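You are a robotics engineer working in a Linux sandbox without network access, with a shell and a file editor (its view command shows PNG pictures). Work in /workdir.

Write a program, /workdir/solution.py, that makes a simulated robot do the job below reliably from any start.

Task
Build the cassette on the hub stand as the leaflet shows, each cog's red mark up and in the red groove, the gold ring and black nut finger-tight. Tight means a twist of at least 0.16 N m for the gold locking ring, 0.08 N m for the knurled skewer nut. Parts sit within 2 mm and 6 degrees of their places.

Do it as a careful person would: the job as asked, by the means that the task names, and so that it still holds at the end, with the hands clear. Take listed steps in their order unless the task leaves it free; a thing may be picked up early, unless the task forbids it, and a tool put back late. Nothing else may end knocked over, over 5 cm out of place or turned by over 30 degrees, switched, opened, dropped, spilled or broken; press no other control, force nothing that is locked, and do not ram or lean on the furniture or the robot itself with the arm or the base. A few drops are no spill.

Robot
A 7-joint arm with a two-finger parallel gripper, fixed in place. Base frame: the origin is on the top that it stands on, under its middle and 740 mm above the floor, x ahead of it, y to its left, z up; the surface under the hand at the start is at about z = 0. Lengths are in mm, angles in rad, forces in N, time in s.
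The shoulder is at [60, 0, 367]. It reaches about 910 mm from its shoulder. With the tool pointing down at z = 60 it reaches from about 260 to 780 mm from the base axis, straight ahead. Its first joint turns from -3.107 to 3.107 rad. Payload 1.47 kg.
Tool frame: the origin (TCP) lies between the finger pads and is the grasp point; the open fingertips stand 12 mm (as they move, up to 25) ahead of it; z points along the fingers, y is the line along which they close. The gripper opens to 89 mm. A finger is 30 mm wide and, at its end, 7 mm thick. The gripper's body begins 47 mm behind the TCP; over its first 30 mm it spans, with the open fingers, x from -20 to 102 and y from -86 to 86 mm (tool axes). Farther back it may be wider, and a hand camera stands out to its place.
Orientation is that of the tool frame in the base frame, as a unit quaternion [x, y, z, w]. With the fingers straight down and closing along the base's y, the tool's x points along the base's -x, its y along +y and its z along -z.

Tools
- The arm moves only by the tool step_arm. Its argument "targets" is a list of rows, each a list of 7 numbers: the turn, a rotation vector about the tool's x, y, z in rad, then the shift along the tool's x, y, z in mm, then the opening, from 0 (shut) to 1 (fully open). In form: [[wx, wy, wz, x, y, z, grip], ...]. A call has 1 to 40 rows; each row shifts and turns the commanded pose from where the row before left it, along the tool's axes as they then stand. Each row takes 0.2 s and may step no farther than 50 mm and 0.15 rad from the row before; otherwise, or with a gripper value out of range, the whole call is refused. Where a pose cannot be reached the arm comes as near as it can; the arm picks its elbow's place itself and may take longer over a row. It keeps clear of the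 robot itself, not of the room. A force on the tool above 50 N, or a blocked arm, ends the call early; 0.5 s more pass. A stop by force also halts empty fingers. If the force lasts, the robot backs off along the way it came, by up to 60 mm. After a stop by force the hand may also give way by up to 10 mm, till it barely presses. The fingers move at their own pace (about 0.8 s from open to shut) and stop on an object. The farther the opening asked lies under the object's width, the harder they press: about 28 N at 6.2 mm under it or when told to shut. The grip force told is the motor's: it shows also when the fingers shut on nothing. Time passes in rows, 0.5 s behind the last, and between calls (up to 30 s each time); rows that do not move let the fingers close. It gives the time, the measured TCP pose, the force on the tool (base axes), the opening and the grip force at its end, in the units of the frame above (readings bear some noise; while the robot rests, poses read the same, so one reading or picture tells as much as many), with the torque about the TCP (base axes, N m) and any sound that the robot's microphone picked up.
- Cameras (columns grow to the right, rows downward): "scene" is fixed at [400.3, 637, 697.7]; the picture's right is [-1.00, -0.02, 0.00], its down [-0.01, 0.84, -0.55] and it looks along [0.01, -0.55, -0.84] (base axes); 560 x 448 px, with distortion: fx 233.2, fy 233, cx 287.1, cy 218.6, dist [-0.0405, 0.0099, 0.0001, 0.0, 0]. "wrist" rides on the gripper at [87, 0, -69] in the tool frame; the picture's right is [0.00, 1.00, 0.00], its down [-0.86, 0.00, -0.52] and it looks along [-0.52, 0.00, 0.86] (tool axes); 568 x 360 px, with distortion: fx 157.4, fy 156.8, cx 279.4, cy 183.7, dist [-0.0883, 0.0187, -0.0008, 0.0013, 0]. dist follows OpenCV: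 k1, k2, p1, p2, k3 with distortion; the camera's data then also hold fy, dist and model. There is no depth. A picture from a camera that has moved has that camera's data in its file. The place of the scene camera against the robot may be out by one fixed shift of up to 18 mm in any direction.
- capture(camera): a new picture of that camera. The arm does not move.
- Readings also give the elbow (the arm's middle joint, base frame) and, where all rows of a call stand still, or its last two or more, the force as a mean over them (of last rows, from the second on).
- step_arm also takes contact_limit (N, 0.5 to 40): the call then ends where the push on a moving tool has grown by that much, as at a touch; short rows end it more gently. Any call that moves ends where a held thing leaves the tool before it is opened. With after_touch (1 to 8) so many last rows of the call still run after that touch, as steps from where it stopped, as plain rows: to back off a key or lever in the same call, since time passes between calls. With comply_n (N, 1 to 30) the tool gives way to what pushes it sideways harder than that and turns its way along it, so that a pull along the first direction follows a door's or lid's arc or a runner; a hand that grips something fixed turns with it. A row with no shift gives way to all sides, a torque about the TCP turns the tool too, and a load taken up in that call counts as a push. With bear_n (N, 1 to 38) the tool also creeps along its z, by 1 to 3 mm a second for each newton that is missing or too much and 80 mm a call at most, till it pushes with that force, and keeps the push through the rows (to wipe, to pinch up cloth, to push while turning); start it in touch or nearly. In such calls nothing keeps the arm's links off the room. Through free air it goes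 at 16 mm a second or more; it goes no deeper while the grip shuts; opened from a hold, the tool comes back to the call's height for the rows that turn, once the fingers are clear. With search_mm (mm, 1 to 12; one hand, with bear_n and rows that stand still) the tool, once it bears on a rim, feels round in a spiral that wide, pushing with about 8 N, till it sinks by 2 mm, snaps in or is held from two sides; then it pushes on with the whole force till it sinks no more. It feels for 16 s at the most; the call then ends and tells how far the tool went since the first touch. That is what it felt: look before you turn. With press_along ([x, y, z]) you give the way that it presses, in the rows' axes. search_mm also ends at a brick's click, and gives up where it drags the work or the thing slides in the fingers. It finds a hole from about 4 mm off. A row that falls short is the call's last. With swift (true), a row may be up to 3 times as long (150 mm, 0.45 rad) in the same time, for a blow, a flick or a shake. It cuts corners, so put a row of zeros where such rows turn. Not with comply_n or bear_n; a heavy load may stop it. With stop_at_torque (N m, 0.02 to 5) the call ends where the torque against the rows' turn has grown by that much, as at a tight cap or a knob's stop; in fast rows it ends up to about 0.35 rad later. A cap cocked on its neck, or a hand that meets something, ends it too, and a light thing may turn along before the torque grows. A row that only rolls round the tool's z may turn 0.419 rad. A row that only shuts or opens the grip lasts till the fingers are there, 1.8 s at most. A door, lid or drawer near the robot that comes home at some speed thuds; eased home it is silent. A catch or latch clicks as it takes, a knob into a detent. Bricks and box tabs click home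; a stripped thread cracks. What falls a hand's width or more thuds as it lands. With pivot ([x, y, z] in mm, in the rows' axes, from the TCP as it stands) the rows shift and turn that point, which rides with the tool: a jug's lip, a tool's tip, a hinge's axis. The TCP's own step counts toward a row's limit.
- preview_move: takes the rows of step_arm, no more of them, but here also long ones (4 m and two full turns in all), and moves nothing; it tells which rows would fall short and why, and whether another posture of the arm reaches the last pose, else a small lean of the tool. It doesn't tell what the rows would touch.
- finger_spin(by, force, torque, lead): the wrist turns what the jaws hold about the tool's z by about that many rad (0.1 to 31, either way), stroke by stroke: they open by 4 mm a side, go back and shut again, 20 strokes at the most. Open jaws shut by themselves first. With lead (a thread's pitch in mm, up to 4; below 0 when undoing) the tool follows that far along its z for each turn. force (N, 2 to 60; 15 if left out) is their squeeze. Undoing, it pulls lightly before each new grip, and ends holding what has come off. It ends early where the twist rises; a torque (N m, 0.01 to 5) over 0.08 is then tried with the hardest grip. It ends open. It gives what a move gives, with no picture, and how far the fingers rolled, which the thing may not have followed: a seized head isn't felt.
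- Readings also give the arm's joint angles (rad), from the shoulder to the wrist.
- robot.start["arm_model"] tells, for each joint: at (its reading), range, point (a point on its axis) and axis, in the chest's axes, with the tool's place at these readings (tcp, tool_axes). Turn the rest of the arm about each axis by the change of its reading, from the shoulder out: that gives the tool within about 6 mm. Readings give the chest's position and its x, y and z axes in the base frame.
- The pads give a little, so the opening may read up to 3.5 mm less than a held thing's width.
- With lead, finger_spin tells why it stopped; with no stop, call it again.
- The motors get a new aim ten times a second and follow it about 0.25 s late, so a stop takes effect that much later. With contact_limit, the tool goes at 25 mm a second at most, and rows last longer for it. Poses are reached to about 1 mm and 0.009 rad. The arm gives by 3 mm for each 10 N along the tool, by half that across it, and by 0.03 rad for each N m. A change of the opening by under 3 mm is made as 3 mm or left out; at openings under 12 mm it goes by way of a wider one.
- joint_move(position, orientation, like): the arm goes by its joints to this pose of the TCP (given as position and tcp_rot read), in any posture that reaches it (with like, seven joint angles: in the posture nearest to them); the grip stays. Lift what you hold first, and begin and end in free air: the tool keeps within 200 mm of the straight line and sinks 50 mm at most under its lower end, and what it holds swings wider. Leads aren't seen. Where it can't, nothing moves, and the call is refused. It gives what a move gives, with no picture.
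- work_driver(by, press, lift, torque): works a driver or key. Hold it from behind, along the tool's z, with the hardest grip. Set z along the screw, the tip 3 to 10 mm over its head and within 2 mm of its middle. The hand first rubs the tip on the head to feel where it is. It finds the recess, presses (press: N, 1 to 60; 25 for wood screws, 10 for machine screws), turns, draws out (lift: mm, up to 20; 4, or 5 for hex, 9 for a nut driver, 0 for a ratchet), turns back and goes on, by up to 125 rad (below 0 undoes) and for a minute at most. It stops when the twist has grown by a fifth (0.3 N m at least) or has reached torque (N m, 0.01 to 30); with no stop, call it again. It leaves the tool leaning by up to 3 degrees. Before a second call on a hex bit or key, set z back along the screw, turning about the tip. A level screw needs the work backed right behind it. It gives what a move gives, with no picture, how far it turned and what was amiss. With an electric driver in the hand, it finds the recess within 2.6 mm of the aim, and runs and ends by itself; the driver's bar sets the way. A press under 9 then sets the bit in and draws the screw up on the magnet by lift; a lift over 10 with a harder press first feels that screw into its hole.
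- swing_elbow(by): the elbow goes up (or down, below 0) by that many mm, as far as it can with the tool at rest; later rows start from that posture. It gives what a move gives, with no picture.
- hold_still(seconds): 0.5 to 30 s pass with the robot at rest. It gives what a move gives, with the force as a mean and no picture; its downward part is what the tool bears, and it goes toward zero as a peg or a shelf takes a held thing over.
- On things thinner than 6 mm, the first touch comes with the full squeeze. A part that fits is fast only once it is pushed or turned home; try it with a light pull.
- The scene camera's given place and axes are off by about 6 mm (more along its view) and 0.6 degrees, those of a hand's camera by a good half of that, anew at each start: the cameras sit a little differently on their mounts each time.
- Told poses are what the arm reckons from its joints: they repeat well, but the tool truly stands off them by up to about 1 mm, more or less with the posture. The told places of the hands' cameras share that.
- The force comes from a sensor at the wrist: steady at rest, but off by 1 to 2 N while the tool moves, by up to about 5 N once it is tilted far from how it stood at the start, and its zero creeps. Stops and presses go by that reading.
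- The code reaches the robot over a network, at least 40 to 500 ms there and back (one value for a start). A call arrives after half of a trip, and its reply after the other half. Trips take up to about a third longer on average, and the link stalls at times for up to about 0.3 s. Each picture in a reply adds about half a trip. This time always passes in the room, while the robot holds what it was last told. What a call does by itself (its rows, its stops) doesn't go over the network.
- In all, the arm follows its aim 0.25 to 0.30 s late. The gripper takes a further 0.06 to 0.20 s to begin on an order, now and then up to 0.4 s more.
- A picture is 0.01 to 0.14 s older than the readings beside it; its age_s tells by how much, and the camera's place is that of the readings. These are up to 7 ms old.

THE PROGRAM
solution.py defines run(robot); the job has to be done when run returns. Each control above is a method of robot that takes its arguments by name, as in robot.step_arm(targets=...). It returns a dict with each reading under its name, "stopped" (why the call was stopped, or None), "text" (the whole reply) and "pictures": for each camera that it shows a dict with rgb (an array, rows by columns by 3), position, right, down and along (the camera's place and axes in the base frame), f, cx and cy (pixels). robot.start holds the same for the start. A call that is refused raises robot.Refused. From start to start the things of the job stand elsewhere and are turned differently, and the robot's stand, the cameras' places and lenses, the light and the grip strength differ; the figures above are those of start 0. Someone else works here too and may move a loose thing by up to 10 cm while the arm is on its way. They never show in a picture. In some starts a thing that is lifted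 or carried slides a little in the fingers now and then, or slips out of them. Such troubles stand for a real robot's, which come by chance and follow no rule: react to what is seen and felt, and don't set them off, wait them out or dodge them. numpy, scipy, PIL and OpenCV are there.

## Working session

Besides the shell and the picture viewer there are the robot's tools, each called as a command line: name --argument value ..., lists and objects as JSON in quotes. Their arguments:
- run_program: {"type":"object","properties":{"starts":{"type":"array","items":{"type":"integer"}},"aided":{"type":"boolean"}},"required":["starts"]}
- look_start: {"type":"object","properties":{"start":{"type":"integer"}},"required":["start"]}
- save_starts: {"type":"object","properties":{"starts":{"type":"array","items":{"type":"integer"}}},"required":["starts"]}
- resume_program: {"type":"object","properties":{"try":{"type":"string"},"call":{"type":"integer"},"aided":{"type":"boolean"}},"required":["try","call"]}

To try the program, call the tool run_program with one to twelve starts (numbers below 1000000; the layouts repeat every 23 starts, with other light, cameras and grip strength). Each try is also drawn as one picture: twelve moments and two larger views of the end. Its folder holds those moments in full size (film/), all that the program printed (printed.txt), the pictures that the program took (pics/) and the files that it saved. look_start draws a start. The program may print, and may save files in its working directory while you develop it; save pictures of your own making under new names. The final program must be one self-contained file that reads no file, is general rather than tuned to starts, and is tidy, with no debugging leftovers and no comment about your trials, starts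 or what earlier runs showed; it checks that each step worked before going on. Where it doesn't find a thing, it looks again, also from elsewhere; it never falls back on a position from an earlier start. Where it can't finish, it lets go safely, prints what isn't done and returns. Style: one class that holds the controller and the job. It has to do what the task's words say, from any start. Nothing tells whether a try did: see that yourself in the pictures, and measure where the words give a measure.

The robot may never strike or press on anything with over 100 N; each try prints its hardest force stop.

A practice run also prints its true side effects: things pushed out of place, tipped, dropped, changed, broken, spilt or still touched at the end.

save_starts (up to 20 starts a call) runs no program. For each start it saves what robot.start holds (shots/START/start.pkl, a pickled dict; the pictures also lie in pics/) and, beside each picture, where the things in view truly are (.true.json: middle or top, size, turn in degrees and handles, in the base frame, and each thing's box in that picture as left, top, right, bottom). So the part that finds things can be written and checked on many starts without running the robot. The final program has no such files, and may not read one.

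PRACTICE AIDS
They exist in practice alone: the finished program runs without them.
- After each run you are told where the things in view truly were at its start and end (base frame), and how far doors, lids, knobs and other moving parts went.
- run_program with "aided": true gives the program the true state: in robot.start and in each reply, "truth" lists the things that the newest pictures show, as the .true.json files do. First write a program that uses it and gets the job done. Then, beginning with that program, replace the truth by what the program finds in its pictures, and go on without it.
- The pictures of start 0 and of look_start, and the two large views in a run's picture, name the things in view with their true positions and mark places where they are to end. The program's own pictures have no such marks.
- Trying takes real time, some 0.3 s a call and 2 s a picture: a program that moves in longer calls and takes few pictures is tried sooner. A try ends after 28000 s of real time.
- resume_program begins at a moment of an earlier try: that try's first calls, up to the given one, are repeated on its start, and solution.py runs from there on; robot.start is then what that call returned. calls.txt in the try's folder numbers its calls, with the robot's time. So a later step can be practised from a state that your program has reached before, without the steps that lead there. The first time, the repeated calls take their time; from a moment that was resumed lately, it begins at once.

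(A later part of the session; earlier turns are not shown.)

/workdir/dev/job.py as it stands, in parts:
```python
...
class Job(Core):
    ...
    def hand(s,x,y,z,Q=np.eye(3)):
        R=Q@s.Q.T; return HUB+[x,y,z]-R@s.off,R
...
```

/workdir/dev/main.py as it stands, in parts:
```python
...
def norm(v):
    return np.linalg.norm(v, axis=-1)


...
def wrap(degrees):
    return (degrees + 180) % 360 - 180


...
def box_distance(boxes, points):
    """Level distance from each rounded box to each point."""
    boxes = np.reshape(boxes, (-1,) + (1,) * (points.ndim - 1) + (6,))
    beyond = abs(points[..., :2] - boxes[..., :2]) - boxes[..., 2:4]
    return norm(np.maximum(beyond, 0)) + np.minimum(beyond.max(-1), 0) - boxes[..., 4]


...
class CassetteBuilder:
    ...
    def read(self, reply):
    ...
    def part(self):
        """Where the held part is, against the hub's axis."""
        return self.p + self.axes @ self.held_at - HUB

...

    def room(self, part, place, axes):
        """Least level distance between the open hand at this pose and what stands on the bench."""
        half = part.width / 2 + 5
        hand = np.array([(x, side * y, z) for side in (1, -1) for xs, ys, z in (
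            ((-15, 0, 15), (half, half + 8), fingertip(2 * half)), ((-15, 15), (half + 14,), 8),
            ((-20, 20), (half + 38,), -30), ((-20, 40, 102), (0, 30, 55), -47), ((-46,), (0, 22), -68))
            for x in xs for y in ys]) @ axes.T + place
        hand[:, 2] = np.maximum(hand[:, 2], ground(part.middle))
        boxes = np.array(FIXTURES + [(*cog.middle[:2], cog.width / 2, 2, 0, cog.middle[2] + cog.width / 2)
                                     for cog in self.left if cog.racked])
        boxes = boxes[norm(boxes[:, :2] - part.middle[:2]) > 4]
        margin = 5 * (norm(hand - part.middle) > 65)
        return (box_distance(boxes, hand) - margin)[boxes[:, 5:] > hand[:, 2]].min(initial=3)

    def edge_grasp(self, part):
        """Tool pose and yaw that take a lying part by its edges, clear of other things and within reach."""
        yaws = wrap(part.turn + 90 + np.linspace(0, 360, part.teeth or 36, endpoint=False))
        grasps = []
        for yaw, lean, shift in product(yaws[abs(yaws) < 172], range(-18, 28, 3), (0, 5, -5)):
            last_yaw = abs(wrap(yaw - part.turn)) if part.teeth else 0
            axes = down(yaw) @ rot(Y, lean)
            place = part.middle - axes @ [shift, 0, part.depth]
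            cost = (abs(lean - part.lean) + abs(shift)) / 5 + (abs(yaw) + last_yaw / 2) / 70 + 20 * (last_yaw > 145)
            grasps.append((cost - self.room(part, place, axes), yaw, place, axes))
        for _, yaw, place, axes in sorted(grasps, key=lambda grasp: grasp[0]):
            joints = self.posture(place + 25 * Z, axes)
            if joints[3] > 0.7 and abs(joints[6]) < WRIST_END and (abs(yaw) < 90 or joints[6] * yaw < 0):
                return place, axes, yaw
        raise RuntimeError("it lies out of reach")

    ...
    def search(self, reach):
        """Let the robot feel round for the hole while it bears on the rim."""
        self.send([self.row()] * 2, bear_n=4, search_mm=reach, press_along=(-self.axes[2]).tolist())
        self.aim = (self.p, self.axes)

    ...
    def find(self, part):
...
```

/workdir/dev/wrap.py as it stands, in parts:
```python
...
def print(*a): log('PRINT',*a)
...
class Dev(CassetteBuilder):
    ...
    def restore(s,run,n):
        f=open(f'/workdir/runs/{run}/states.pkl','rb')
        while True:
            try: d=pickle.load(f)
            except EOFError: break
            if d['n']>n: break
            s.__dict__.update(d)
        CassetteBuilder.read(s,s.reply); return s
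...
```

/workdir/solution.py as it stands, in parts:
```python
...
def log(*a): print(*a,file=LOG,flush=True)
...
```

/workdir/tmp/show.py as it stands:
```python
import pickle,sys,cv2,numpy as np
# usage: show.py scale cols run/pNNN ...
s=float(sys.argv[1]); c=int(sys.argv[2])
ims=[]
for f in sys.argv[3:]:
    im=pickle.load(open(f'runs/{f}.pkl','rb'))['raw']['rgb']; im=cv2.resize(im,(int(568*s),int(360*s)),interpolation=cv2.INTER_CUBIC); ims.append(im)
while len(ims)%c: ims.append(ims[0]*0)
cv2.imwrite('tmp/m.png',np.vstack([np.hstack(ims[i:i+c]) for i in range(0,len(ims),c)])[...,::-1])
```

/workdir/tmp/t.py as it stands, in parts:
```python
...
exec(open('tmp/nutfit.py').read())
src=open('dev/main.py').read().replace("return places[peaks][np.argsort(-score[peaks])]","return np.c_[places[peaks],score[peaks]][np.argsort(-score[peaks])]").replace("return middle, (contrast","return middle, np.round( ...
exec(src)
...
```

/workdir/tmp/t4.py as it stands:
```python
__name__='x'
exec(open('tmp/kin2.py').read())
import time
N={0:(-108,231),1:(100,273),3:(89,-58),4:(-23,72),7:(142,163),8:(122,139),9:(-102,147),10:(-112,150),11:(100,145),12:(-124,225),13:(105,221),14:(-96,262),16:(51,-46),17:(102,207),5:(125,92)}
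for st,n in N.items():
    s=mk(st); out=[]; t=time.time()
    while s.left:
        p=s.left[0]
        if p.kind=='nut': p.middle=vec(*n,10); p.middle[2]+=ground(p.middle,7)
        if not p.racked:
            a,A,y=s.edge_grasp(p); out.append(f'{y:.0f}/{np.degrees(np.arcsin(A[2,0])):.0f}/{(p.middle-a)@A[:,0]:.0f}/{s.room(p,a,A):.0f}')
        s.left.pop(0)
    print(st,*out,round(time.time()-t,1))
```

```bash
cd /workdir && python3 - <<'E'
s=open('dev/main.py').read()
s=s.replace('''    def room(self, part, place, axes):
        """Least level distance between the open hand at this pose and what stands on the bench."""''','''    def crowding(self, part, place, axes):
        """By how many mm the open hand at this pose comes too near what stands on the bench."""''')
s=s.replace('''        margin = 5 * (norm(hand - part.middle) > 65)
        return (box_distance(boxes, hand) - margin)[boxes[:, 5:] > hand[:, 2]].min(initial=3)
''','''        margin = np.where(norm(hand - part.middle) > 65, 8, 3)
        return ((margin - box_distance(boxes, hand)) * (boxes[:, 5:] > hand[:, 2])).max(1, initial=0).sum()
''').replace("cost - self.room(","cost + self.crowding(")
open('dev/main.py','w').write(s)
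E
sed -i 's/s.room/s.crowding/' tmp/t4.py; python3 tmp/t4.py | awk '{print $1,$(NF-1)}' | tr '\n' ' '; cat dev/main.py dev/wrap.py > solution.py
```

```text
0 170/-6/-0/0 1 -60/-3/-5/13 3 0/0/0/0 4 -100/0/0/0 7 0/0/0/0 8 0/0/0/0 9 -150/-6/0/0 10 -150/-3/-0/0 11 -10/-9/0/0 12 -100/0/0/0 13 10/-9/0/0 14 60/18/5/9 16 90/0/5/0 17 0/-12/-0/0 5 0/0/0/0 
```

run_program --starts '[41,37]' --aided true

```text
start 41: the program ran to its end; ended at 253 s after 134 calls; force stops 0; side effects: none; picture: runs/026_start41/film.png
truly, at the start (base frame, mm): cog spacer middle [347.0, -181.0, 24.0], turned 3.0 degrees; thirty two tooth cog middle [772.0, 93.0, 78.0], turned -177.0 degrees; cog spacer middle [425.0, -177.0, 24.0], turned 3.0 degrees; twenty eight tooth cog middle [363.0, 72.0, 70.0], turned -177.0 degrees; cog spacer middle [503.0, -173.0, 24.0], turned 3.0 degrees; twenty four tooth cog middle [775.0, 47.0, 62.0], turned -177.0 degrees; cog spacer middle [581.0, -169.0, 24.0], turned 3.0 degrees; twenty one tooth cog middle [365.0, 25.0, 56.0], turned -177.0 degrees; cog spacer middle [659.0, -165.0, 24.0], turned 3.0 degrees; eighteen tooth cog middle [368.0, -22.0, 50.0], turned -177.0 degrees; cog spacer middle [736.0, -161.0, 24.0], turned 3.0 degrees; sixteen tooth cog middle [777.0, 0.0, 46.0], turned -177.0 degrees; cog spacer middle [814.0, -156.0, 24.0], turned 3.0 degrees; fourteen tooth cog middle [776.0, -78.0, 21.0], turned -22.0 degrees; twelve tooth cog middle [377.0, -99.0, 22.0], turned 43.0 degrees; gold locking ring middle [482.0, -104.0, 25.0], turned 3.0 degrees
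truly, at the end (base frame, mm): cog spacer middle [342.0, -179.0, 24.0], turned 3.0 degrees; thirty two tooth cog middle [567.0, 24.0, 130.0], turned 2.0 degrees; cog spacer middle [420.0, -175.0, 24.0], turned 3.0 degrees; twenty eight tooth cog middle [567.0, 24.0, 135.0], turned 3.0 degrees; cog spacer middle [498.0, -171.0, 24.0], turned 3.0 degrees; twenty four tooth cog middle [771.0, 42.0, 39.0], turned 174.0 degrees; cog spacer middle [576.0, -168.0, 24.0], turned 3.0 degrees; twenty one tooth cog middle [362.0, 29.0, 56.0], turned -177.0 degrees; cog spacer middle [567.0, 24.0, 137.0], turned 3.0 degrees; eighteen tooth cog middle [364.0, -20.0, 50.0], turned -177.0 degrees; sixteen tooth cog middle [773.0, -1.0, 46.0], turned -177.0 degrees; fourteen tooth cog middle [772.0, -78.0, 21.0], turned -22.0 degrees; twelve tooth cog middle [373.0, -97.0, 22.0], turned 43.0 degrees; gold locking ring middle [478.0, -102.0, 25.0], turned 3.0 degrees; knurled skewer nut middle [604.0, -75.0, 22.0], turned -6.0 degrees; hub stand middle [567.0, 24.0, 101.0], turned 3.0 degrees

start 37: the program ran to its end; ended at 838 s after 450 calls; force stops 0; side effects: none; picture: runs/026_start37/film.png
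truly, at the start (base frame, mm): cog spacer middle [426.0, -68.0, 24.0], turned 40.0 degrees; thirty two tooth cog middle [596.0, 408.0, 78.0], turned -140.0 degrees; cog spacer middle [485.0, -18.0, 24.0], turned 40.0 degrees; twenty eight tooth cog middle [284.0, 142.0, 70.0], turned -140.0 degrees; cog spacer middle [544.0, 33.0, 24.0], turned 40.0 degrees; twenty four tooth cog middle [627.0, 372.0, 62.0], turned -140.0 degrees; cog spacer middle [604.0, 83.0, 24.0], turned 40.0 degrees; twenty one tooth cog middle [315.0, 106.0, 56.0], turned -140.0 degrees; cog spacer middle [663.0, 134.0, 24.0], turned 40.0 degrees; eighteen tooth cog middle [345.0, 71.0, 50.0], turned -140.0 degrees; sixteen tooth cog middle [657.0, 336.0, 46.0], turned -140.0 degrees; fourteen tooth cog middle [704.0, 274.0, 21.0], turned 15.0 degrees; twelve tooth cog middle [400.0, 15.0, 22.0], turned 80.0 degrees; gold locking ring middle [486.0, 75.0, 25.0], turned 40.0 degrees; knurled skewer nut middle [361.0, 221.0, 22.0], turned 24.0 degrees; hub stand middle [479.0, 230.0, 101.0], turned 40.0 degrees
truly, at the end (base frame, mm): thirty two tooth cog middle [479.0, 228.0, 130.0], turned 40.0 degrees; twenty eight tooth cog middle [479.0, 228.0, 135.0], turned 40.0 degrees; twenty four tooth cog middle [479.0, 228.0, 139.0], turned 40.0 degrees; twenty one tooth cog middle [479.0, 228.0, 144.0], turned 40.0 degrees; eighteen tooth cog middle [479.0, 228.0, 149.0], turned 41.0 degrees; sixteen tooth cog middle [479.0, 228.0, 153.0], turned 41.0 degrees; fourteen tooth cog middle [479.0, 228.0, 158.0], turned 40.0 degrees; gold locking ring middle [479.0, 228.0, 163.0], turned 174.0 degrees; knurled skewer nut middle [361.0, 218.0, 22.0], turned 24.0 degrees; rusty bearing middle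 [236.0, 199.0, 24.0], turned -140.0 degrees; hub stand middle [479.0, 228.0, 101.0], turned 41.0 degrees; scrap tray middle [146.0, 143.0, 13.0], turned 40.0 degrees; cassette board middle [525.0, 175.0, 14.0], turned 41.0 degrees; cassette leaflet middle [390.0, 537.0, 133.0], turned 30.0 degrees
```

```bash
cd /workdir; cat > tmp/l.sh <<'E'
#!/bin/bash
# usage: l.sh run from-pattern [to-pattern]
sed -n "/== .*$2/,/== .*${3:-ZZZ}/p" runs/$1/log.txt | grep -v -E "survey|/jump|reach_over|let_go|withdraw|feel_centre|feel_depth H" | sed -e 's/stopped in row [0-9]*: //' -e 's/mount_//; s/the tool went since the first touch//; s/  */ /g' | cut -c1-150
E
tmp/l.sh 026_start41 "spacer 1" | head -90
```

```text
== spacer 1
14 24s take/feel P(229.9 -0.4 41.0) e(0.4 -0.4 0.6) F(-0.0 -0.1 0.6) g 52.0 
15 25s take/grip P(229.9 -0.6 41.2) e(0.5 -0.6 0.8) F(-0.0 -0.1 0.5) g 41.2 
16 29s carry H(0.2 0.5 220.2) e(0.2 0.5 0.7) F(0.4 -0.2 0.2) g 41.2 
 TRUE cog spacer (0.7 0.2 220.0) yaw -0.1 tilt 0 [218.0, 222.0] mine (0.2 0.5 220.2)
OFFSET (-2.0 1.0)
23 42s feel_depth/feel H(-0.2 2.0 163.9) F(-0.0 -0.3 0.9) g 41.2 STOP
DEPTH -0.6
24 43s spacer H(-1.5 2.3 165.1) e(0.8 -0.1 2.4) F(-1.3 0.1 4.1) g 41.2 
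25 45s spacer H(-1.2 -0.6 163.8) e(1.0 2.0 0.7) F(2.3 3.0 1.0) g 41.2 
26 47s spacer H(0.3 -0.0 161.8) e(-2.5 0.2 -1.2) F(-6.2 -0.8 1.7) g 41.2 
27 48s spacer H(0.6 -0.0 161.3) e(0.5 0.0 0.6) F(-0.3 0.0 0.0) g 41.2 
28 51s spacer/feel H(0.2 -0.0 131.8) F(-0.3 -0.3 0.3) g 41.2 STOP
== the 32-tooth cog
33 61s take/feel P(193.1 252.4 126.9) e(1.0 0.4 0.2) F(-0.1 -0.5 0.2) g 20.0 
34 62s take/grip P(193.1 252.0 128.1) e(1.0 -0.0 1.4) F(0.0 -0.5 0.3) g 1.6 
35 70s carry H(0.1 -0.9 222.6) e(0.0 -0.9 0.4) F(0.5 -0.9 -1.7) g 1.6 
 TRUE thirty two (-1.3 0.3 212.0) yaw 1.9 tilt 0 [210.0, 213.0] mine (0.4 0.2 212.2)
OFFSET (-1.0 0.6)
42 80s cog H(-0.2 -0.6 168.8) e(-0.3 -0.6 1.0) F(-0.1 -0.6 -1.6) g 1.6 
43 82s cog/feel H(0.3 -0.7 163.8) F(-0.2 -0.8 0.4) g 1.6 STOP
44 90s cog/search H(-0.1 -0.2 130.6) F(-0.7 0.0 -0.1) g 1.6 STOP : [-2.1, 0.3, -30.0] it sank and bears again, or is held from two sides; =M
45 90s sinks/feel H(0.2 -0.2 130.6) F(0.5 -0.5 0.4) g 1.6 STOP
== spacer 2
50 102s take/feel P(154.5 -0.1 41.6) e(0.3 -0.1 0.7) F(0.4 -0.3 0.4) g 52.4 
51 104s take/grip P(154.4 0.2 41.3) e(0.2 0.2 0.4) F(0.4 -0.0 0.5) g 41.2 
52 107s carry H(-0.8 0.0 220.2) e(-0.8 0.0 0.7) F(0.2 -0.1 0.6) g 41.2 
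 TRUE cog spacer (-4.3 0.4 220.0) yaw -0.1 tilt 0 [218.0, 221.0] mine (-0.8 0.0 220.2)
OFFSET (0.4 1.2)
59 120s feel_depth/feel H(0.4 2.7 165.0) F(0.0 0.2 0.8) g 41.2 STOP
DEPTH 0.5
60 121s spacer H(-2.4 2.3 164.3) e(-0.1 -0.1 1.6) F(-0.2 0.0 3.1) g 41.2 
61 123s spacer H(-1.8 -0.5 163.8) e(0.3 2.0 1.5) F(0.7 2.6 3.4) g 41.2 
62 125s spacer H(0.6 -0.0 160.7) e(-2.3 0.1 -1.6) F(-4.1 0.0 0.9) g 41.2 
63 127s spacer H(0.5 0.1 159.6) e(0.0 0.1 -0.2) F(-0.6 -0.1 0.4) g 41.2 
64 129s spacer/feel H(0.5 -0.1 136.8) F(0.0 0.0 0.7) g 41.2 STOP
== the 28-tooth cog
68 138s take/feel P(-217.9 251.1 118.5) e(0.1 -0.9 0.2) F(0.4 -0.0 0.3) g 20.0 
69 139s take/grip P(-217.1 252.5 118.6) e(0.8 0.5 0.3) F(-2.2 1.5 5.0) g 2.0 
70 146s carry H(0.7 -0.3 222.2) e(0.8 -0.3 0.4) F(0.1 -0.8 -1.4) g 1.6 
 TRUE twenty eight (1.7 -0.9 211.0) yaw -0.1 tilt 1 [210.0, 213.0] mine (0.8 -0.1 212.1)
OFFSET (-4.8 1.4)
77 158s cog H(0.0 0.0 168.1) e(-0.0 0.0 0.0) F(-0.0 -0.7 -1.1) g 1.6 
78 160s cog/feel H(0.2 -0.3 164.0) F(-0.4 -0.9 0.8) g 1.6 STOP
79 168s cog/search H(0.8 0.0 143.2) F(-0.1 -0.3 1.2) g 1.6 STOP : [-2.8, 0.0, -18.7] it sank and bears again, or is held from two sides; =M
80 169s sinks/feel H(0.8 0.1 143.1) F(-0.3 -0.2 0.9) g 1.6 STOP
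== spacer 3
85 181s take/feel P(76.2 -0.0 40.7) e(-0.0 -0.0 -0.2) F(-0.0 -0.2 -0.1) g 52.4 
86 183s take/grip P(76.2 0.5 40.9) e(0.0 0.5 -0.0) F(-0.2 0.2 0.2) g 41.2 
87 186s carry H(0.0 0.0 220.2) e(0.0 -0.0 0.7) F(0.3 -0.2 0.0) g 41.2 
 TRUE cog spacer (-4.3 0.4 220.0) yaw -0.1 tilt 0 [218.0, 221.0] mine (0.0 0.0 220.2)
OFFSET (0.5 1.4)
94 199s feel_depth/feel H(0.2 2.2 164.8) F(0.3 -0.1 0.3) g 41.2 STOP
DEPTH 0.3
95 200s spacer H(-1.9 1.9 164.4) e(0.4 -0.5 1.7) F(-1.3 0.1 4.3) g 41.2 
96 202s spacer H(-1.7 -0.4 163.2) e(0.5 2.1 0.8) F(1.5 3.5 1.8) g 41.2 
97 204s spacer H(0.4 -0.0 161.5) e(-2.5 0.0 -0.9) F(-4.1 -0.2 1.3) g 41.2 
98 206s spacer H(0.7 -0.1 160.1) e(0.4 0.0 0.2) F(-0.5 0.1 0.3) g 41.2 
99 208s spacer/feel H(0.5 -0.2 142.1) F(-0.2 -0.1 0.8) g 41.2 STOP
== the 24-tooth cog
103 215s take/feel P(192.2 205.9 109.9) e(0.1 0.9 -0.7) F(0.1 0.1 -0.1) g 20.0 
104 217s take/grip P(192.2 205.3 110.7) e(0.2 0.3 0.1) F(0.1 -0.5 -0.1) g 1.6 
105 218s carry P(191.8 204.5 248.8) F(-0.1 -0.3 0.1) g 0.0 STOP the held thing left the tool; =M
PRINT Trouble with the 24-tooth cog: the held thing left the tool; the commanded pose is now the measured one
106 219s mount/grip P(191.8 204.5 248.4) e(0.0 0.0 -0.4) F(-0.0 -0.0 -0.0) g 0.0 
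109 224s find P(130.1 90.6 260.6) e(0.1 0.6 0.6) F(0.3 0.2 0.0) g 88.8 
111 226s find P(-130.6 90.5 259.8) e(-0.6 0.5 -0.2) F(-0.3 0.4 -0.6) g 88.8 
PRINT Trouble with the 24-tooth cog: it is not in sight
113 227s mount/grip P(-129.6 90.5 259.6) e(1.0 0.0 -0.2) F(-0.0 0.2 -0.6) g 88.8 
116 232s find P(129.1 90.0 260.0) e(-0.9 0.0 -0.0) F(0.2 -0.1 0.1) g 88.8 
118 235s find P(-128.9 90.0 260.7) e(1.1 -0.0 0.7) F(-0.1 -0.1 -0.3) g 88.8 
PRINT Trouble with the 24-tooth cog: it is not in sight
120 236s mount/grip P(-128.9 89.9 260.7) e(-0.0 -0.1 0.0) F(-0.2 -0.1 -0.3) g 88.8 
123 241s find P(129.8 90.6 260.5) e(-0.2 0.6 0.5) F(0.4 -0.0 0.1) g 88.8 
125 244s find P(-129.3 90.4 260.8) e(0.7 0.4 0.8) F(-0.1 -0.2 0.0) g 88.8 
PRINT Trouble with the 24-tooth cog: it is not in sight
127 246s mount/grip P(-130.2 90.3 259.9) e(-0.9 -0.2 -0.9) F(-0.1 -0.1 -0.1) g 88.8 
130 249s find P(129.3 90.7 260.1) e(-0.7 0.7 0.1) F(-0.1 -0.1 -0.2) g 88.8 
132 251s find P(-130.2 90.2 259.9) e(-0.2 0.2 -0.1) F(0.1 -0.1 0.1) g 88.8 
PRINT Trouble with the 24-tooth cog: it is not in sight
134 253s mount/grip P(-130.0 90.1 259.8) e(0.2 -0.0 -0.1) F(0.1 -0.1 0.1) g 88.8 
PRINT Stopped: the 24-tooth cog could not be fitted. Not done: the 24-tooth cog, spacer 4, the 21-tooth cog, spacer 5, the 18-tooth cog, spacer 6, the
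```

```bash
cd /workdir && cat > tmp/probe.py <<'E'
import re,sys
for r in sys.argv[1:]:
  for blk in open(f'runs/{r}/log.txt').read().split('== ')[1:]:
    L=blk.split('\n')
    print(L[0][-12:],*[re.search(r'[HP](\(.*?\))',l).group(1) for l in L if 'feel_centre' in l and 'STOP' in l],*[l[:1]+l[6:] for l in L if l[:5] in('OFFSE','DEPTH')],*['T'+re.search(r'\(.*?\)',l).group(0)[:-7]+re.search(r'mine (\(.*?\))',l).group(1)[:-7] for l in L if 'TRUE' in l][:1],'S'*blk.count('/search'),'W'*blk.count('twist_on'),*[l[-30:] for l in L if 'PRINT' in l][:2])
E
python3 tmp/probe.py 026_start41 026_start37; tmp/l.sh 026_start37 "skewer" | head -12; python3 tmp/show.py 1.5 2 026_start41/p110 026_start41/p112
```

```text
spacer 1 (0.8 16.4 180.9) (-14.4 -8.5 182.3) (11.5 -7.1 179.8) O (-2.0 1.0) D-0.6 T(0.7 0.2(0.2 0.5  
32-tooth cog (0.2 14.8 182.7) (-12.4 -8.0 182.6) (11.7 -6.0 183.1) O (-1.0 0.6) T(-1.3 0.3(0.4 0.2 S 
spacer 2 (-0.1 17.1 181.1) (-13.2 -7.1 181.5) (13.4 -8.1 180.2) O (0.4 1.2) D0.5 T(-4.3 0.4(-0.8 0.0  
28-tooth cog (0.6 15.4 182.8) (-15.4 -9.2 183.0) (9.0 -4.3 183.3) O (-4.8 1.4) T(1.7 -0.9(0.8 -0.1 S 
spacer 3 (0.2 17.2 181.1) (-13.0 -7.0 181.1) (13.3 -7.9 181.4) O (0.5 1.4) D0.3 T(-4.3 0.4(0.0 0.0  
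24-tooth cog   d pose is now the measured one -tooth cog: it is not in sight
spacer 1 (-0.2 16.0 180.9) (-13.7 -8.2 181.2) (14.0 -8.1 179.8) O (0.2 -0.0) D0.8 T(-0.0 0.3(-0.5 -0.1  
32-tooth cog (-0.0 14.6 182.7) (-12.3 -7.6 183.1) (12.5 -6.8 182.9) O (-0.2 0.2) T(-0.0 0.3(0.6 0.2  
spacer 2 (0.2 15.7 181.3) (-13.4 -8.1 181.4) (14.3 -8.4 181.1) O (0.5 -0.2) D0.2 T(-1.4 0.1(-0.2 0.4  
28-tooth cog (-0.2 14.5 183.1) (-12.2 -7.0 182.9) (12.6 -7.0 182.8) O (0.2 0.2) T(-0.7 -0.5(0.1 -0.6 S 
spacer 3 (-0.2 15.4 181.2) (-13.5 -8.2 181.4) (14.4 -7.8 180.6) O (0.3 -0.4) D0.2 T(-1.4 0.1(-0.6 0.0  
24-tooth cog (-0.1 14.4 182.6) (-12.7 -6.9 183.3) (12.5 -6.9 183.2) O (-0.1 0.0) T(-0.7 -0.5(-0.3 -0.7 S 
spacer 4 (-0.2 15.5 180.9) (-13.8 -8.1 181.6) (14.1 -8.3 180.1) O (0.2 -0.5) D0.5 T(-1.4 0.1(-1.1 0.6  
21-tooth cog (0.1 14.3 183.3) (-12.2 -7.0 183.0) (13.0 -6.8 182.8) O (0.4 -0.0) T(-0.7 -0.5(-0.3 -0.5 S 
spacer 5 (-0.2 15.8 180.9) (-13.4 -8.3 181.8) (14.2 -8.3 180.9) O (0.4 -0.2) D0.8 T(-0.8 0.9(-0.4 1.0  
18-tooth cog (-0.0 13.9 183.1) (-12.1 -7.4 183.0) (12.9 -7.0 183.3) O (0.3 -0.4) T(-0.7 -0.5(0.3 -0.5  
spacer 6 (-0.2 15.8 181.0) (-13.2 -8.2 181.6) (14.1 -8.2 179.7) O (0.4 -0.1) D0.4 T(-0.0 0.3(-0.2 0.8  
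16-tooth cog (-0.3 14.3 183.1) (-12.0 -7.0 182.1) (12.2 -7.3 183.8) O (0.2 0.2) T(-0.7 -0.5(0.0 0.2  
spacer 7 (0.4 15.7 181.3) (-13.5 -8.3 181.3) (14.2 -7.8 180.7) O (0.2 -0.2) D-0.2 T(-0.0 0.3(0.3 0.6  
14-tooth cog (-0.0 14.2 180.7) (-12.2 -7.4 181.1) (12.4 -7.2 180.8) O (0.0 -0.1) D0.1 T(-0.0 0.3(-0.2 0.7  
12-tooth cog (0.8 14.3 183.4) (-12.7 -6.8 184.3) (12.7 -6.9 183.3) O (0.0 -0.1) D-0.0 T(1.5 -1.0(1.2 -1.0  
he gold ring (-0.7 9.3 185.3) (-7.4 -4.8 185.9) (9.3 -5.3 186.0) O (1.1 -0.2) T(-1.4 0.1(-0.3 0.2  
e skewer nut   ingers met something beside it ingers met something beside it
== the skewer nut
369 714s find P(130.0 89.5 261.2) e(0.0 -0.5 1.2) F(-0.7 0.4 -0.1) g 88.9 
371 717s find P(-129.3 90.3 259.9) e(0.7 0.3 -0.1) F(-0.5 0.4 0.2) g 88.9 
374 722s find P(-104.0 250.2 86.0) e(0.5 -0.7 0.5) F(-0.6 0.2 0.4) g 88.9 
378 728s find P(-190.1 273.4 87.2) e(-0.1 0.4 0.2) F(-0.7 0.3 0.2) g 88.9 
FOUND (-186.2 275.3 22.0) 0.0 []
381 732s take/feel P(-185.2 274.6 53.2) F(-0.5 0.3 0.2) g 30.2 STOP
PRINT Trouble with the skewer nut: the fingers met something beside it
382 733s mount/grip P(-185.4 274.7 53.2) e(-0.2 0.1 0.0) F(-0.4 0.2 0.5) g 30.2 
385 738s find P(130.4 90.2 260.2) e(0.4 0.2 0.2) F(-0.6 0.2 -0.2) g 88.9 
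387 740s find P(-130.4 90.3 259.6) e(-0.4 0.3 -0.4) F(-0.6 0.2 -0.4) g 88.9 
390 745s find P(-103.4 250.6 85.2) e(1.1 -0.3 -0.3) F(-0.7 0.3 0.2) g 88.9 
```

View /workdir/tmp/m.png

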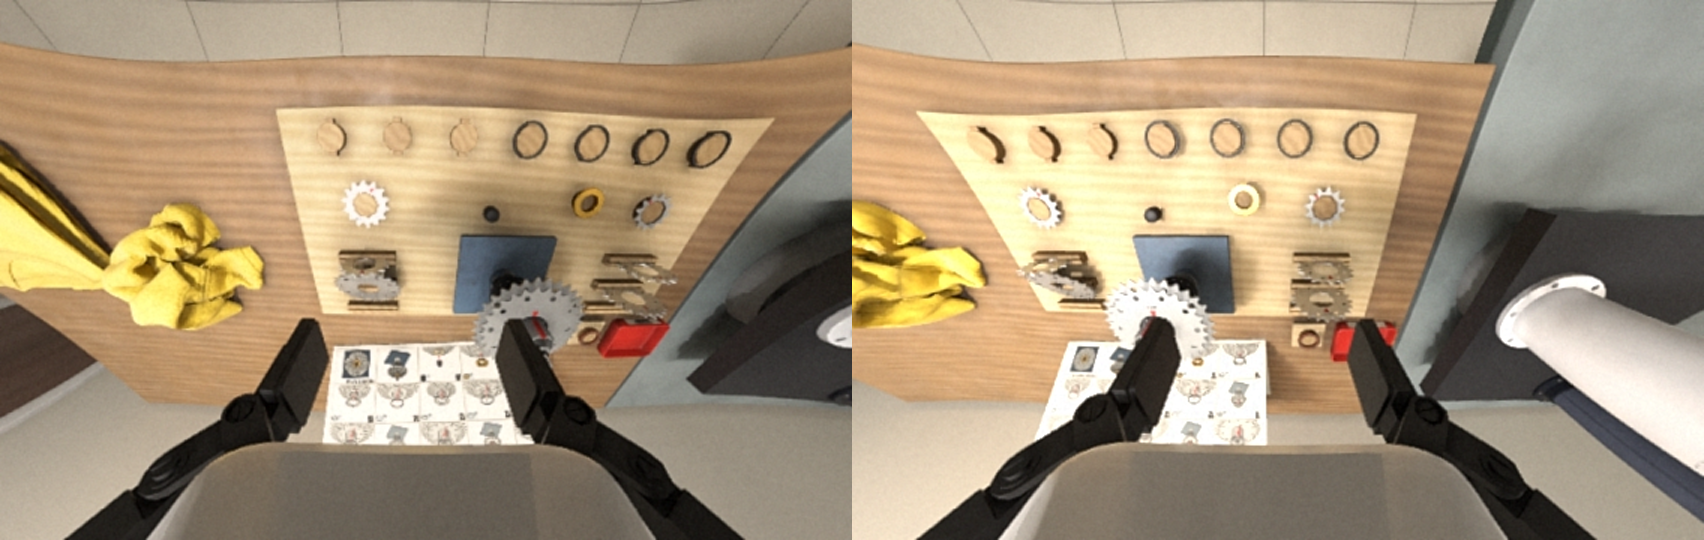

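```bash
cd /workdir && ls -l --time-style=full-iso runs/026_start37/p0{03,17}.pkl runs/026_start37/log.txt runs/026_start41/log.txt runs/026_start37/film.png runs/026_start41/film.png | awk '{print $7,$9}'; grep feel_centre runs/026_start41/log.txt | head -12 | cut -c1-140; sed -n 17,23p runs/026_start41/calls.txt; tmp/l.sh 026_start37 "16-tooth" "skewer" | grep -v -E "spacer|take|carry" | awk 'NR<22 || NR>44' | cut -c1-110; python3 tmp/show.py 1.5 2 026_start37/p375 026_start37/p379
```

```text
00:00:00.000000000 runs/026_start37/film.png
02:19:09.032842564 runs/026_start37/log.txt
01:10:26.985474263 runs/026_start37/p003.pkl
01:11:03.447355412 runs/026_start37/p017.pkl
00:00:00.000000000 runs/026_start41/film.png
01:22:53.476700189 runs/026_start41/log.txt
18 30s feel_centre H(0.9 0.1 181.3) e(0.9 0.1 0.3) F(0.0 0.0 0.0)  g 41.2 
19 32s feel_centre H(0.8 16.4 180.9)  F(0.2 -0.6 -0.2)  g 41.2 STOP
20 36s feel_centre H(-14.4 -8.5 182.3)  F(0.2 0.3 0.1)  g 41.2 STOP
21 38s feel_centre H(11.5 -7.1 179.8)  F(-0.1 -0.1 -0.3)  g 41.2 STOP
38 72s feel_centre H(0.7 -0.0 183.4) e(0.7 -0.0 0.3) F(-0.0 -0.4 -1.7)  g 1.6 
39 74s feel_centre H(0.2 14.8 182.7)  F(-0.3 -0.8 -1.6)  g 1.6 STOP
40 76s feel_centre H(-12.4 -8.0 182.6)  F(0.7 -0.4 -2.0)  g 1.6 STOP
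41 79s feel_centre H(11.7 -6.0 183.1)  F(-0.9 -0.3 -2.0)  g 1.6 STOP
54 109s feel_centre H(0.2 0.3 181.1) e(0.3 0.3 0.1) F(0.4 0.1 0.3)  g 41.2 
55 111s feel_centre H(-0.1 17.1 181.1)  F(-0.3 -1.3 0.3)  g 41.2 STOP
56 114s feel_centre H(-13.2 -7.1 181.5)  F(0.6 0.1 0.3)  g 41.2 STOP
57 116s feel_centre H(13.4 -8.1 180.2)  F(-0.2 0.4 0.3)  g 41.2 STOP
17 28.8 s capture
18 30.1 s step_arm
19 32.5 s step_arm
20 35.5 s step_arm
21 38.1 s step_arm
22 39.5 s step_arm
23 41.8 s step_arm
== the 16-tooth cog
 TRUE sixteen (-0.7 -0.5 212.0) yaw 0.5 tilt 0 [211.0, 213.0] mine (0.0 0.2 212.5) hub(-0.0 0.3)
OFFSET (0.2 0.2)
217 456s cog H(-0.6 -0.5 168.1) e(-0.2 -0.4 0.1) F(-0.6 -0.2 0.5) g 1.4 
218 458s cog/feel H(0.0 0.0 161.0) F(-0.5 -0.4 2.0) g 1.4 STOP
219 459s sinks/feel H(0.0 0.0 161.0) F(-0.8 -0.3 1.8) g 1.4 STOP
OFFSET (0.2 -0.2)
233 489s feel_depth/feel H(-0.0 2.2 164.3) F(-0.5 0.4 0.8) g 41.0 STOP
DEPTH -0.2
== the 14-tooth cog
 TRUE fourteen (-0.0 0.3 219.0) yaw -0.5 tilt 0 [218.0, 220.0] mine (-0.2 0.7 218.9) hub(-0.0 0.3)
OFFSET (0.0 -0.1)
251 521s feel_depth/feel H(-0.2 2.0 164.1) F(-0.4 0.2 0.7) g 60.5 STOP
DEPTH 0.1
252 522s cog H(-0.5 -0.3 168.2) e(-0.4 -0.2 0.2) F(-0.7 0.4 -0.3) g 60.5 
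253 524s cog/feel H(-0.1 -0.2 159.6) e(-0.0 -0.0 0.6) F(-0.3 0.1 0.0) g 60.5 
254 525s sinks/feel H(0.2 -0.1 158.3) F(-0.8 0.4 0.9) g 60.5 STOP
256 527s press_home P(-0.8 192.0 189.0) e(-1.2 0.2 -0.7) F(-0.7 0.3 0.1) g 69.1 
257 528s press_home P(-0.8 192.0 192.7) e(-0.8 0.1 0.2) F(-0.8 0.4 0.2) g 40.0 
258 531s press_home/feel P(-0.2 191.6 183.2) F(-0.8 0.3 1.0) g 40.0 STOP
== the 12-tooth cog
300 617s screw P(-0.1 192.8 187.9) e(-0.0 0.5 -1.9) F(-0.5 0.2 0.2) T0.00 q7 -2.6 g 49.3 
301 618s screw P(0.7 191.6 189.5) e(0.7 0.0 -1.1) F(-0.6 0.5 -0.1) T-0.01 q7 -2.6 g 49.3 
302 623s screw P(0.5 191.6 188.5) e(0.4 0.0 -1.3) F(-1.3 0.7 3.0) T0.03 q7 2.6 g 38.9 
303 627s screw P(-0.1 191.9 187.9) e(-0.1 0.3 -1.9) F(-0.5 0.2 0.3) T-0.01 q7 -2.6 g 49.0 
304 628s screw P(0.5 191.8 188.8) e(0.4 0.3 -1.8) F(-0.4 0.2 0.2) T-0.02 q7 -2.6 g 49.0 
305 633s screw P(0.5 191.6 187.8) e(0.4 0.1 -1.9) F(-1.8 0.6 3.4) T0.07 q7 2.6 g 39.2 
306 637s screw P(0.5 191.7 187.3) e(0.4 0.1 -2.4) F(-0.7 0.5 0.4) T0.00 q7 -2.6 g 49.0 
307 638s screw P(0.8 191.4 188.3) e(1.2 -0.3 -2.7) F(-0.5 0.3 0.5) T-0.02 q7 -2.6 g 49.0 
308 640s screw P(0.4 191.3 188.3) F(0.2 0.1 0.1) T-0.15 q7 -1.5 g 39.2 STOP the torque grew by the amount aske
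309 641s screw P(0.3 191.3 188.4) e(-0.1 0.1 0.1) F(-0.9 0.3 0.7) T0.13 q7 -1.4 g 39.2 
310 642s screw P(0.3 191.3 188.4) e(-0.1 -0.0 0.1) F(-0.9 0.1 0.3) T0.11 q7 -1.3 g 39.2 
311 643s screw P(0.3 191.3 188.4) e(-0.1 -0.0 0.1) F(-0.8 0.7 0.1) T0.11 q7 -1.2 g 39.2 
312 644s screw P(0.3 191.3 188.4) e(-0.1 -0.0 0.1) F(-0.8 0.0 0.3) T0.12 q7 -1.0 g 39.2 
313 645s screw P(0.2 191.3 188.4) e(-0.2 0.1 0.1) F(-0.9 0.8 0.4) T0.11 q7 -0.9 g 39.2 
314 646s screw P(0.2 191.3 188.4) e(-0.2 0.1 0.1) F(-0.9 0.6 0.3) T0.07 q7 -0.8 g 39.2 
315 647s screw P(0.1 191.4 188.4) e(-0.3 0.1 0.1) F(-0.9 0.5 0.4) T0.11 q7 -0.7 g 39.2 
316 648s screw P(0.2 191.5 188.4) e(-0.2 0.2 0.1) F(-0.9 0.2 0.1) T0.11 q7 -0.6 g 39.2 
317 649s screw P(-0.1 191.6 188.1) e(-0.5 0.3 -0.2) F(-0.6 0.5 0.4) T0.12 q7 -0.5 g 39.2 
318 650s screw P(-0.1 191.6 188.1) e(-0.5 0.3 -0.2) F(-0.8 -0.1 0.2) T0.12 q7 -0.3 g 39.2 
319 651s screw P(-0.1 191.6 188.1) e(-0.5 0.3 -0.2) F(-0.6 0.7 0.2) T0.08 q7 -0.2 g 39.2 
320 652s screw P(-0.1 191.7 188.1) e(-0.5 0.5 -0.2) F(-0.5 0.2 0.2) T0.07 q7 -0.1 g 39.2 
321 653s screw P(-0.1 191.7 188.1) e(-0.5 0.5 -0.2) F(-2.6 2.3 0.8) T0.08 q7 0.0 g 39.2 
322 654s screw P(0.0 191.7 188.1) e(-0.4 0.5 -0.2) F(-2.6 2.1 1.1) T0.08 q7 0.1 g 39.2 
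323 655s screw P(0.0 191.7 188.1) e(-0.4 0.5 -0.2) F(-2.5 2.4 0.9) T0.08 q7 0.2 g 39.2 
324 656s screw P(0.0 191.7 188.1) e(-0.4 0.5 -0.2) F(-2.6 2.6 1.3) T0.08 q7 0.3 g 39.2 
325 657s screw P(0.1 191.8 188.1) e(-0.3 0.5 -0.2) F(-2.4 2.2 0.9) T0.07 q7 0.5 g 39.2 
326 658s screw P(0.1 191.8 188.1) e(-0.3 0.5 -0.2) F(-2.5 2.5 0.9) T0.07 q7 0.6 g 39.2 
327 659s screw P(0.1 191.9 188.1) e(-0.3 0.6 -0.2) F(-2.8 1.8 1.1) T0.07 q7 0.7 g 39.2 
328 660s screw P(0.2 191.8 188.1) e(-0.2 0.6 -0.2) F(-3.1 2.7 1.3) T0.06 q7 0.8 g 39.2 
329 661s screw P(0.2 191.8 188.1) e(-0.2 0.6 -0.2) F(-1.0 0.8 0.0) T0.05 q7 0.9 g 39.2 
330 662s screw P(0.2 192.0 188.1) e(-0.2 0.7 -0.2) F(-0.7 1.1 0.2) T0.07 q7 1.0 g 39.2 
331 663s screw P(0.2 192.0 188.1) e(-0.2 0.7 -0.2) F(-0.4 0.5 0.1) T0.07 q7 1.2 g 39.2 
332 664s screw P(0.3 191.9 188.1) e(-0.1 0.6 -0.2) F(-0.2 0.6 0.2) T0.08 q7 1.3 g 39.2 
333 665s screw P(0.3 191.9 188.1) e(-0.1 0.6 -0.2) F(1.8 1.5 0.2) T0.09 q7 1.4 g 39.2 
334 666s screw P(0.3 191.9 188.1) e(-0.1 0.6 -0.2) F(2.0 1.3 0.1) T0.10 q7 1.5 g 39.2 
335 667s screw P(0.2 192.1 188.4) e(-0.2 0.8 0.1) F(2.3 2.1 0.2) T0.01 q7 1.6 g 39.2 
336 668s screw P(0.2 192.1 188.4) e(-0.2 0.8 0.1) F(2.3 1.2 0.2) T0.09 q7 1.8 g 39.2 
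337 669s screw P(0.3 192.0 188.4) e(-0.1 0.8 0.1) F(2.1 2.2 0.2) T0.07 q7 1.9 g 39.2 
338 670s screw P(0.2 192.0 188.4) e(-0.2 0.7 0.1) F(2.2 1.8 0.1) T0.07 q7 2.0 g 39.2 
339 671s screw P(0.2 192.0 188.4) e(-0.2 0.7 0.1) F(2.3 2.0 0.2) T0.07 q7 2.1 g 39.2 
340 672s screw P(0.3 191.9 188.4) e(-0.1 0.6 0.1) F(1.5 2.4 0.1) T0.07 q7 2.2 g 39.2 
341 672s screw P(0.3 191.9 188.4) e(-0.1 0.6 0.1) F(1.7 1.7 0.2) T0.07 q7 2.3 g 39.2 
342 674s screw P(0.3 191.9 188.4) e(-0.1 0.6 0.1) F(2.3 2.0 0.4) T0.07 q7 2.5 g 39.2 
343 674s screw P(0.4 191.8 188.4) e(-0.0 0.6 0.1) F(1.9 1.4 0.3) T0.07 q7 2.6 g 39.2 
344 676s screw P(0.4 191.8 188.4) e(-0.0 0.6 0.1) F(0.2 1.3 0.4) T0.05 q7 2.7 g 39.2 
345 679s screw P(0.2 191.8 187.7) e(-0.2 0.6 -0.6) F(-0.8 0.6 0.3) T-0.01 q7 -2.6 g 49.3 
346 680s screw P(-0.4 191.1 189.7) e(-0.6 -0.2 0.4) F(-0.5 0.5 0.0) T-0.01 q7 -2.6 g 49.3 
347 685s screw P(-0.0 191.5 188.8) e(-0.3 0.2 0.4) F(-0.4 1.8 3.0) T0.03 q7 2.6 g 38.9 
348 688s screw P(-0.1 191.9 187.6) e(-0.4 0.5 -0.8) F(-0.7 0.3 0.2) T-0.01 q7 -2.6 g 49.3 
349 689s screw P(0.2 191.6 188.7) e(-0.2 0.2 -0.7) F(-0.5 0.5 0.3) T-0.01 q7 -2.6 g 49.3 
350 694s screw P(0.5 191.2 188.6) F(-0.9 0.4 0.3) T-0.04 q7 0.5 g 39.2 STOP the torque grew by the amount aske
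351 695s screw P(0.5 191.2 188.6) e(0.0 0.0 0.0) F(-0.6 0.8 0.2) T0.04 q7 0.6 g 39.2 
352 696s screw P(0.5 191.2 188.6) e(0.0 0.0 0.0) F(-0.5 -0.1 0.0) T0.06 q7 0.7 g 39.2 
353 697s screw P(0.5 191.2 188.6) e(0.0 0.0 0.0) F(-0.4 0.6 0.3) T0.05 q7 0.8 g 39.2 
354 698s screw P(0.3 191.2 188.6) e(-0.1 -0.0 0.0) F(-0.6 -0.1 0.3) T0.06 q7 1.0 g 39.2 
355 699s screw P(0.3 191.2 188.6) e(-0.1 -0.0 0.0) F(-0.5 0.6 0.5) T0.08 q7 1.1 g 39.2 
356 700s screw P(0.3 191.2 188.5) e(-0.1 -0.0 -0.1) F(-0.8 0.3 0.0) T0.02 q7 1.2 g 39.2 
357 701s screw P(0.3 191.2 188.5) e(-0.1 -0.0 -0.1) F(-1.3 0.7 0.5) T0.06 q7 1.3 g 39.2 
358 702s screw P(0.3 191.2 188.5) e(-0.1 -0.0 -0.1) F(-0.2 0.7 0.1) T0.06 q7 1.4 g 39.2 
359 703s screw P(0.3 191.2 188.5) e(-0.1 -0.0 -0.1) F(-0.6 -0.2 0.3) T0.13 q7 1.5 g 39.2 
360 704s screw P(0.3 191.1 188.5) e(-0.2 -0.1 -0.1) F(-0.9 0.4 0.6) T0.17 q7 1.7 g 39.2 
361 705s screw P(0.3 191.3 188.5) e(-0.2 0.1 -0.1) F(-1.2 0.1 0.6) T0.16 q7 1.8 g 39.2 
362 706s screw P(0.2 191.2 188.4) e(-0.3 -0.0 -0.2) F(-0.6 0.7 0.8) T0.17 q7 1.9 g 39.2 
363 707s screw P(0.3 191.3 188.4) e(-0.2 0.1 -0.2) F(-0.2 0.4 0.0) T0.24 q7 2.0 g 38.9 
 TRUE twelve (-0.0 0.3 161.0) yaw -1.5 tilt 0 [159.0, 164.0] mine (0.8 0.5 221.4) hub(-0.0 0.3)
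 TRUE gold locking ring (-0.0 0.3 163.0) yaw 133.5 tilt 0 [158.0, 168.0] mine (0.8 0.5 221.4) hub(-0.0 0.3)
== the skewer nut
```

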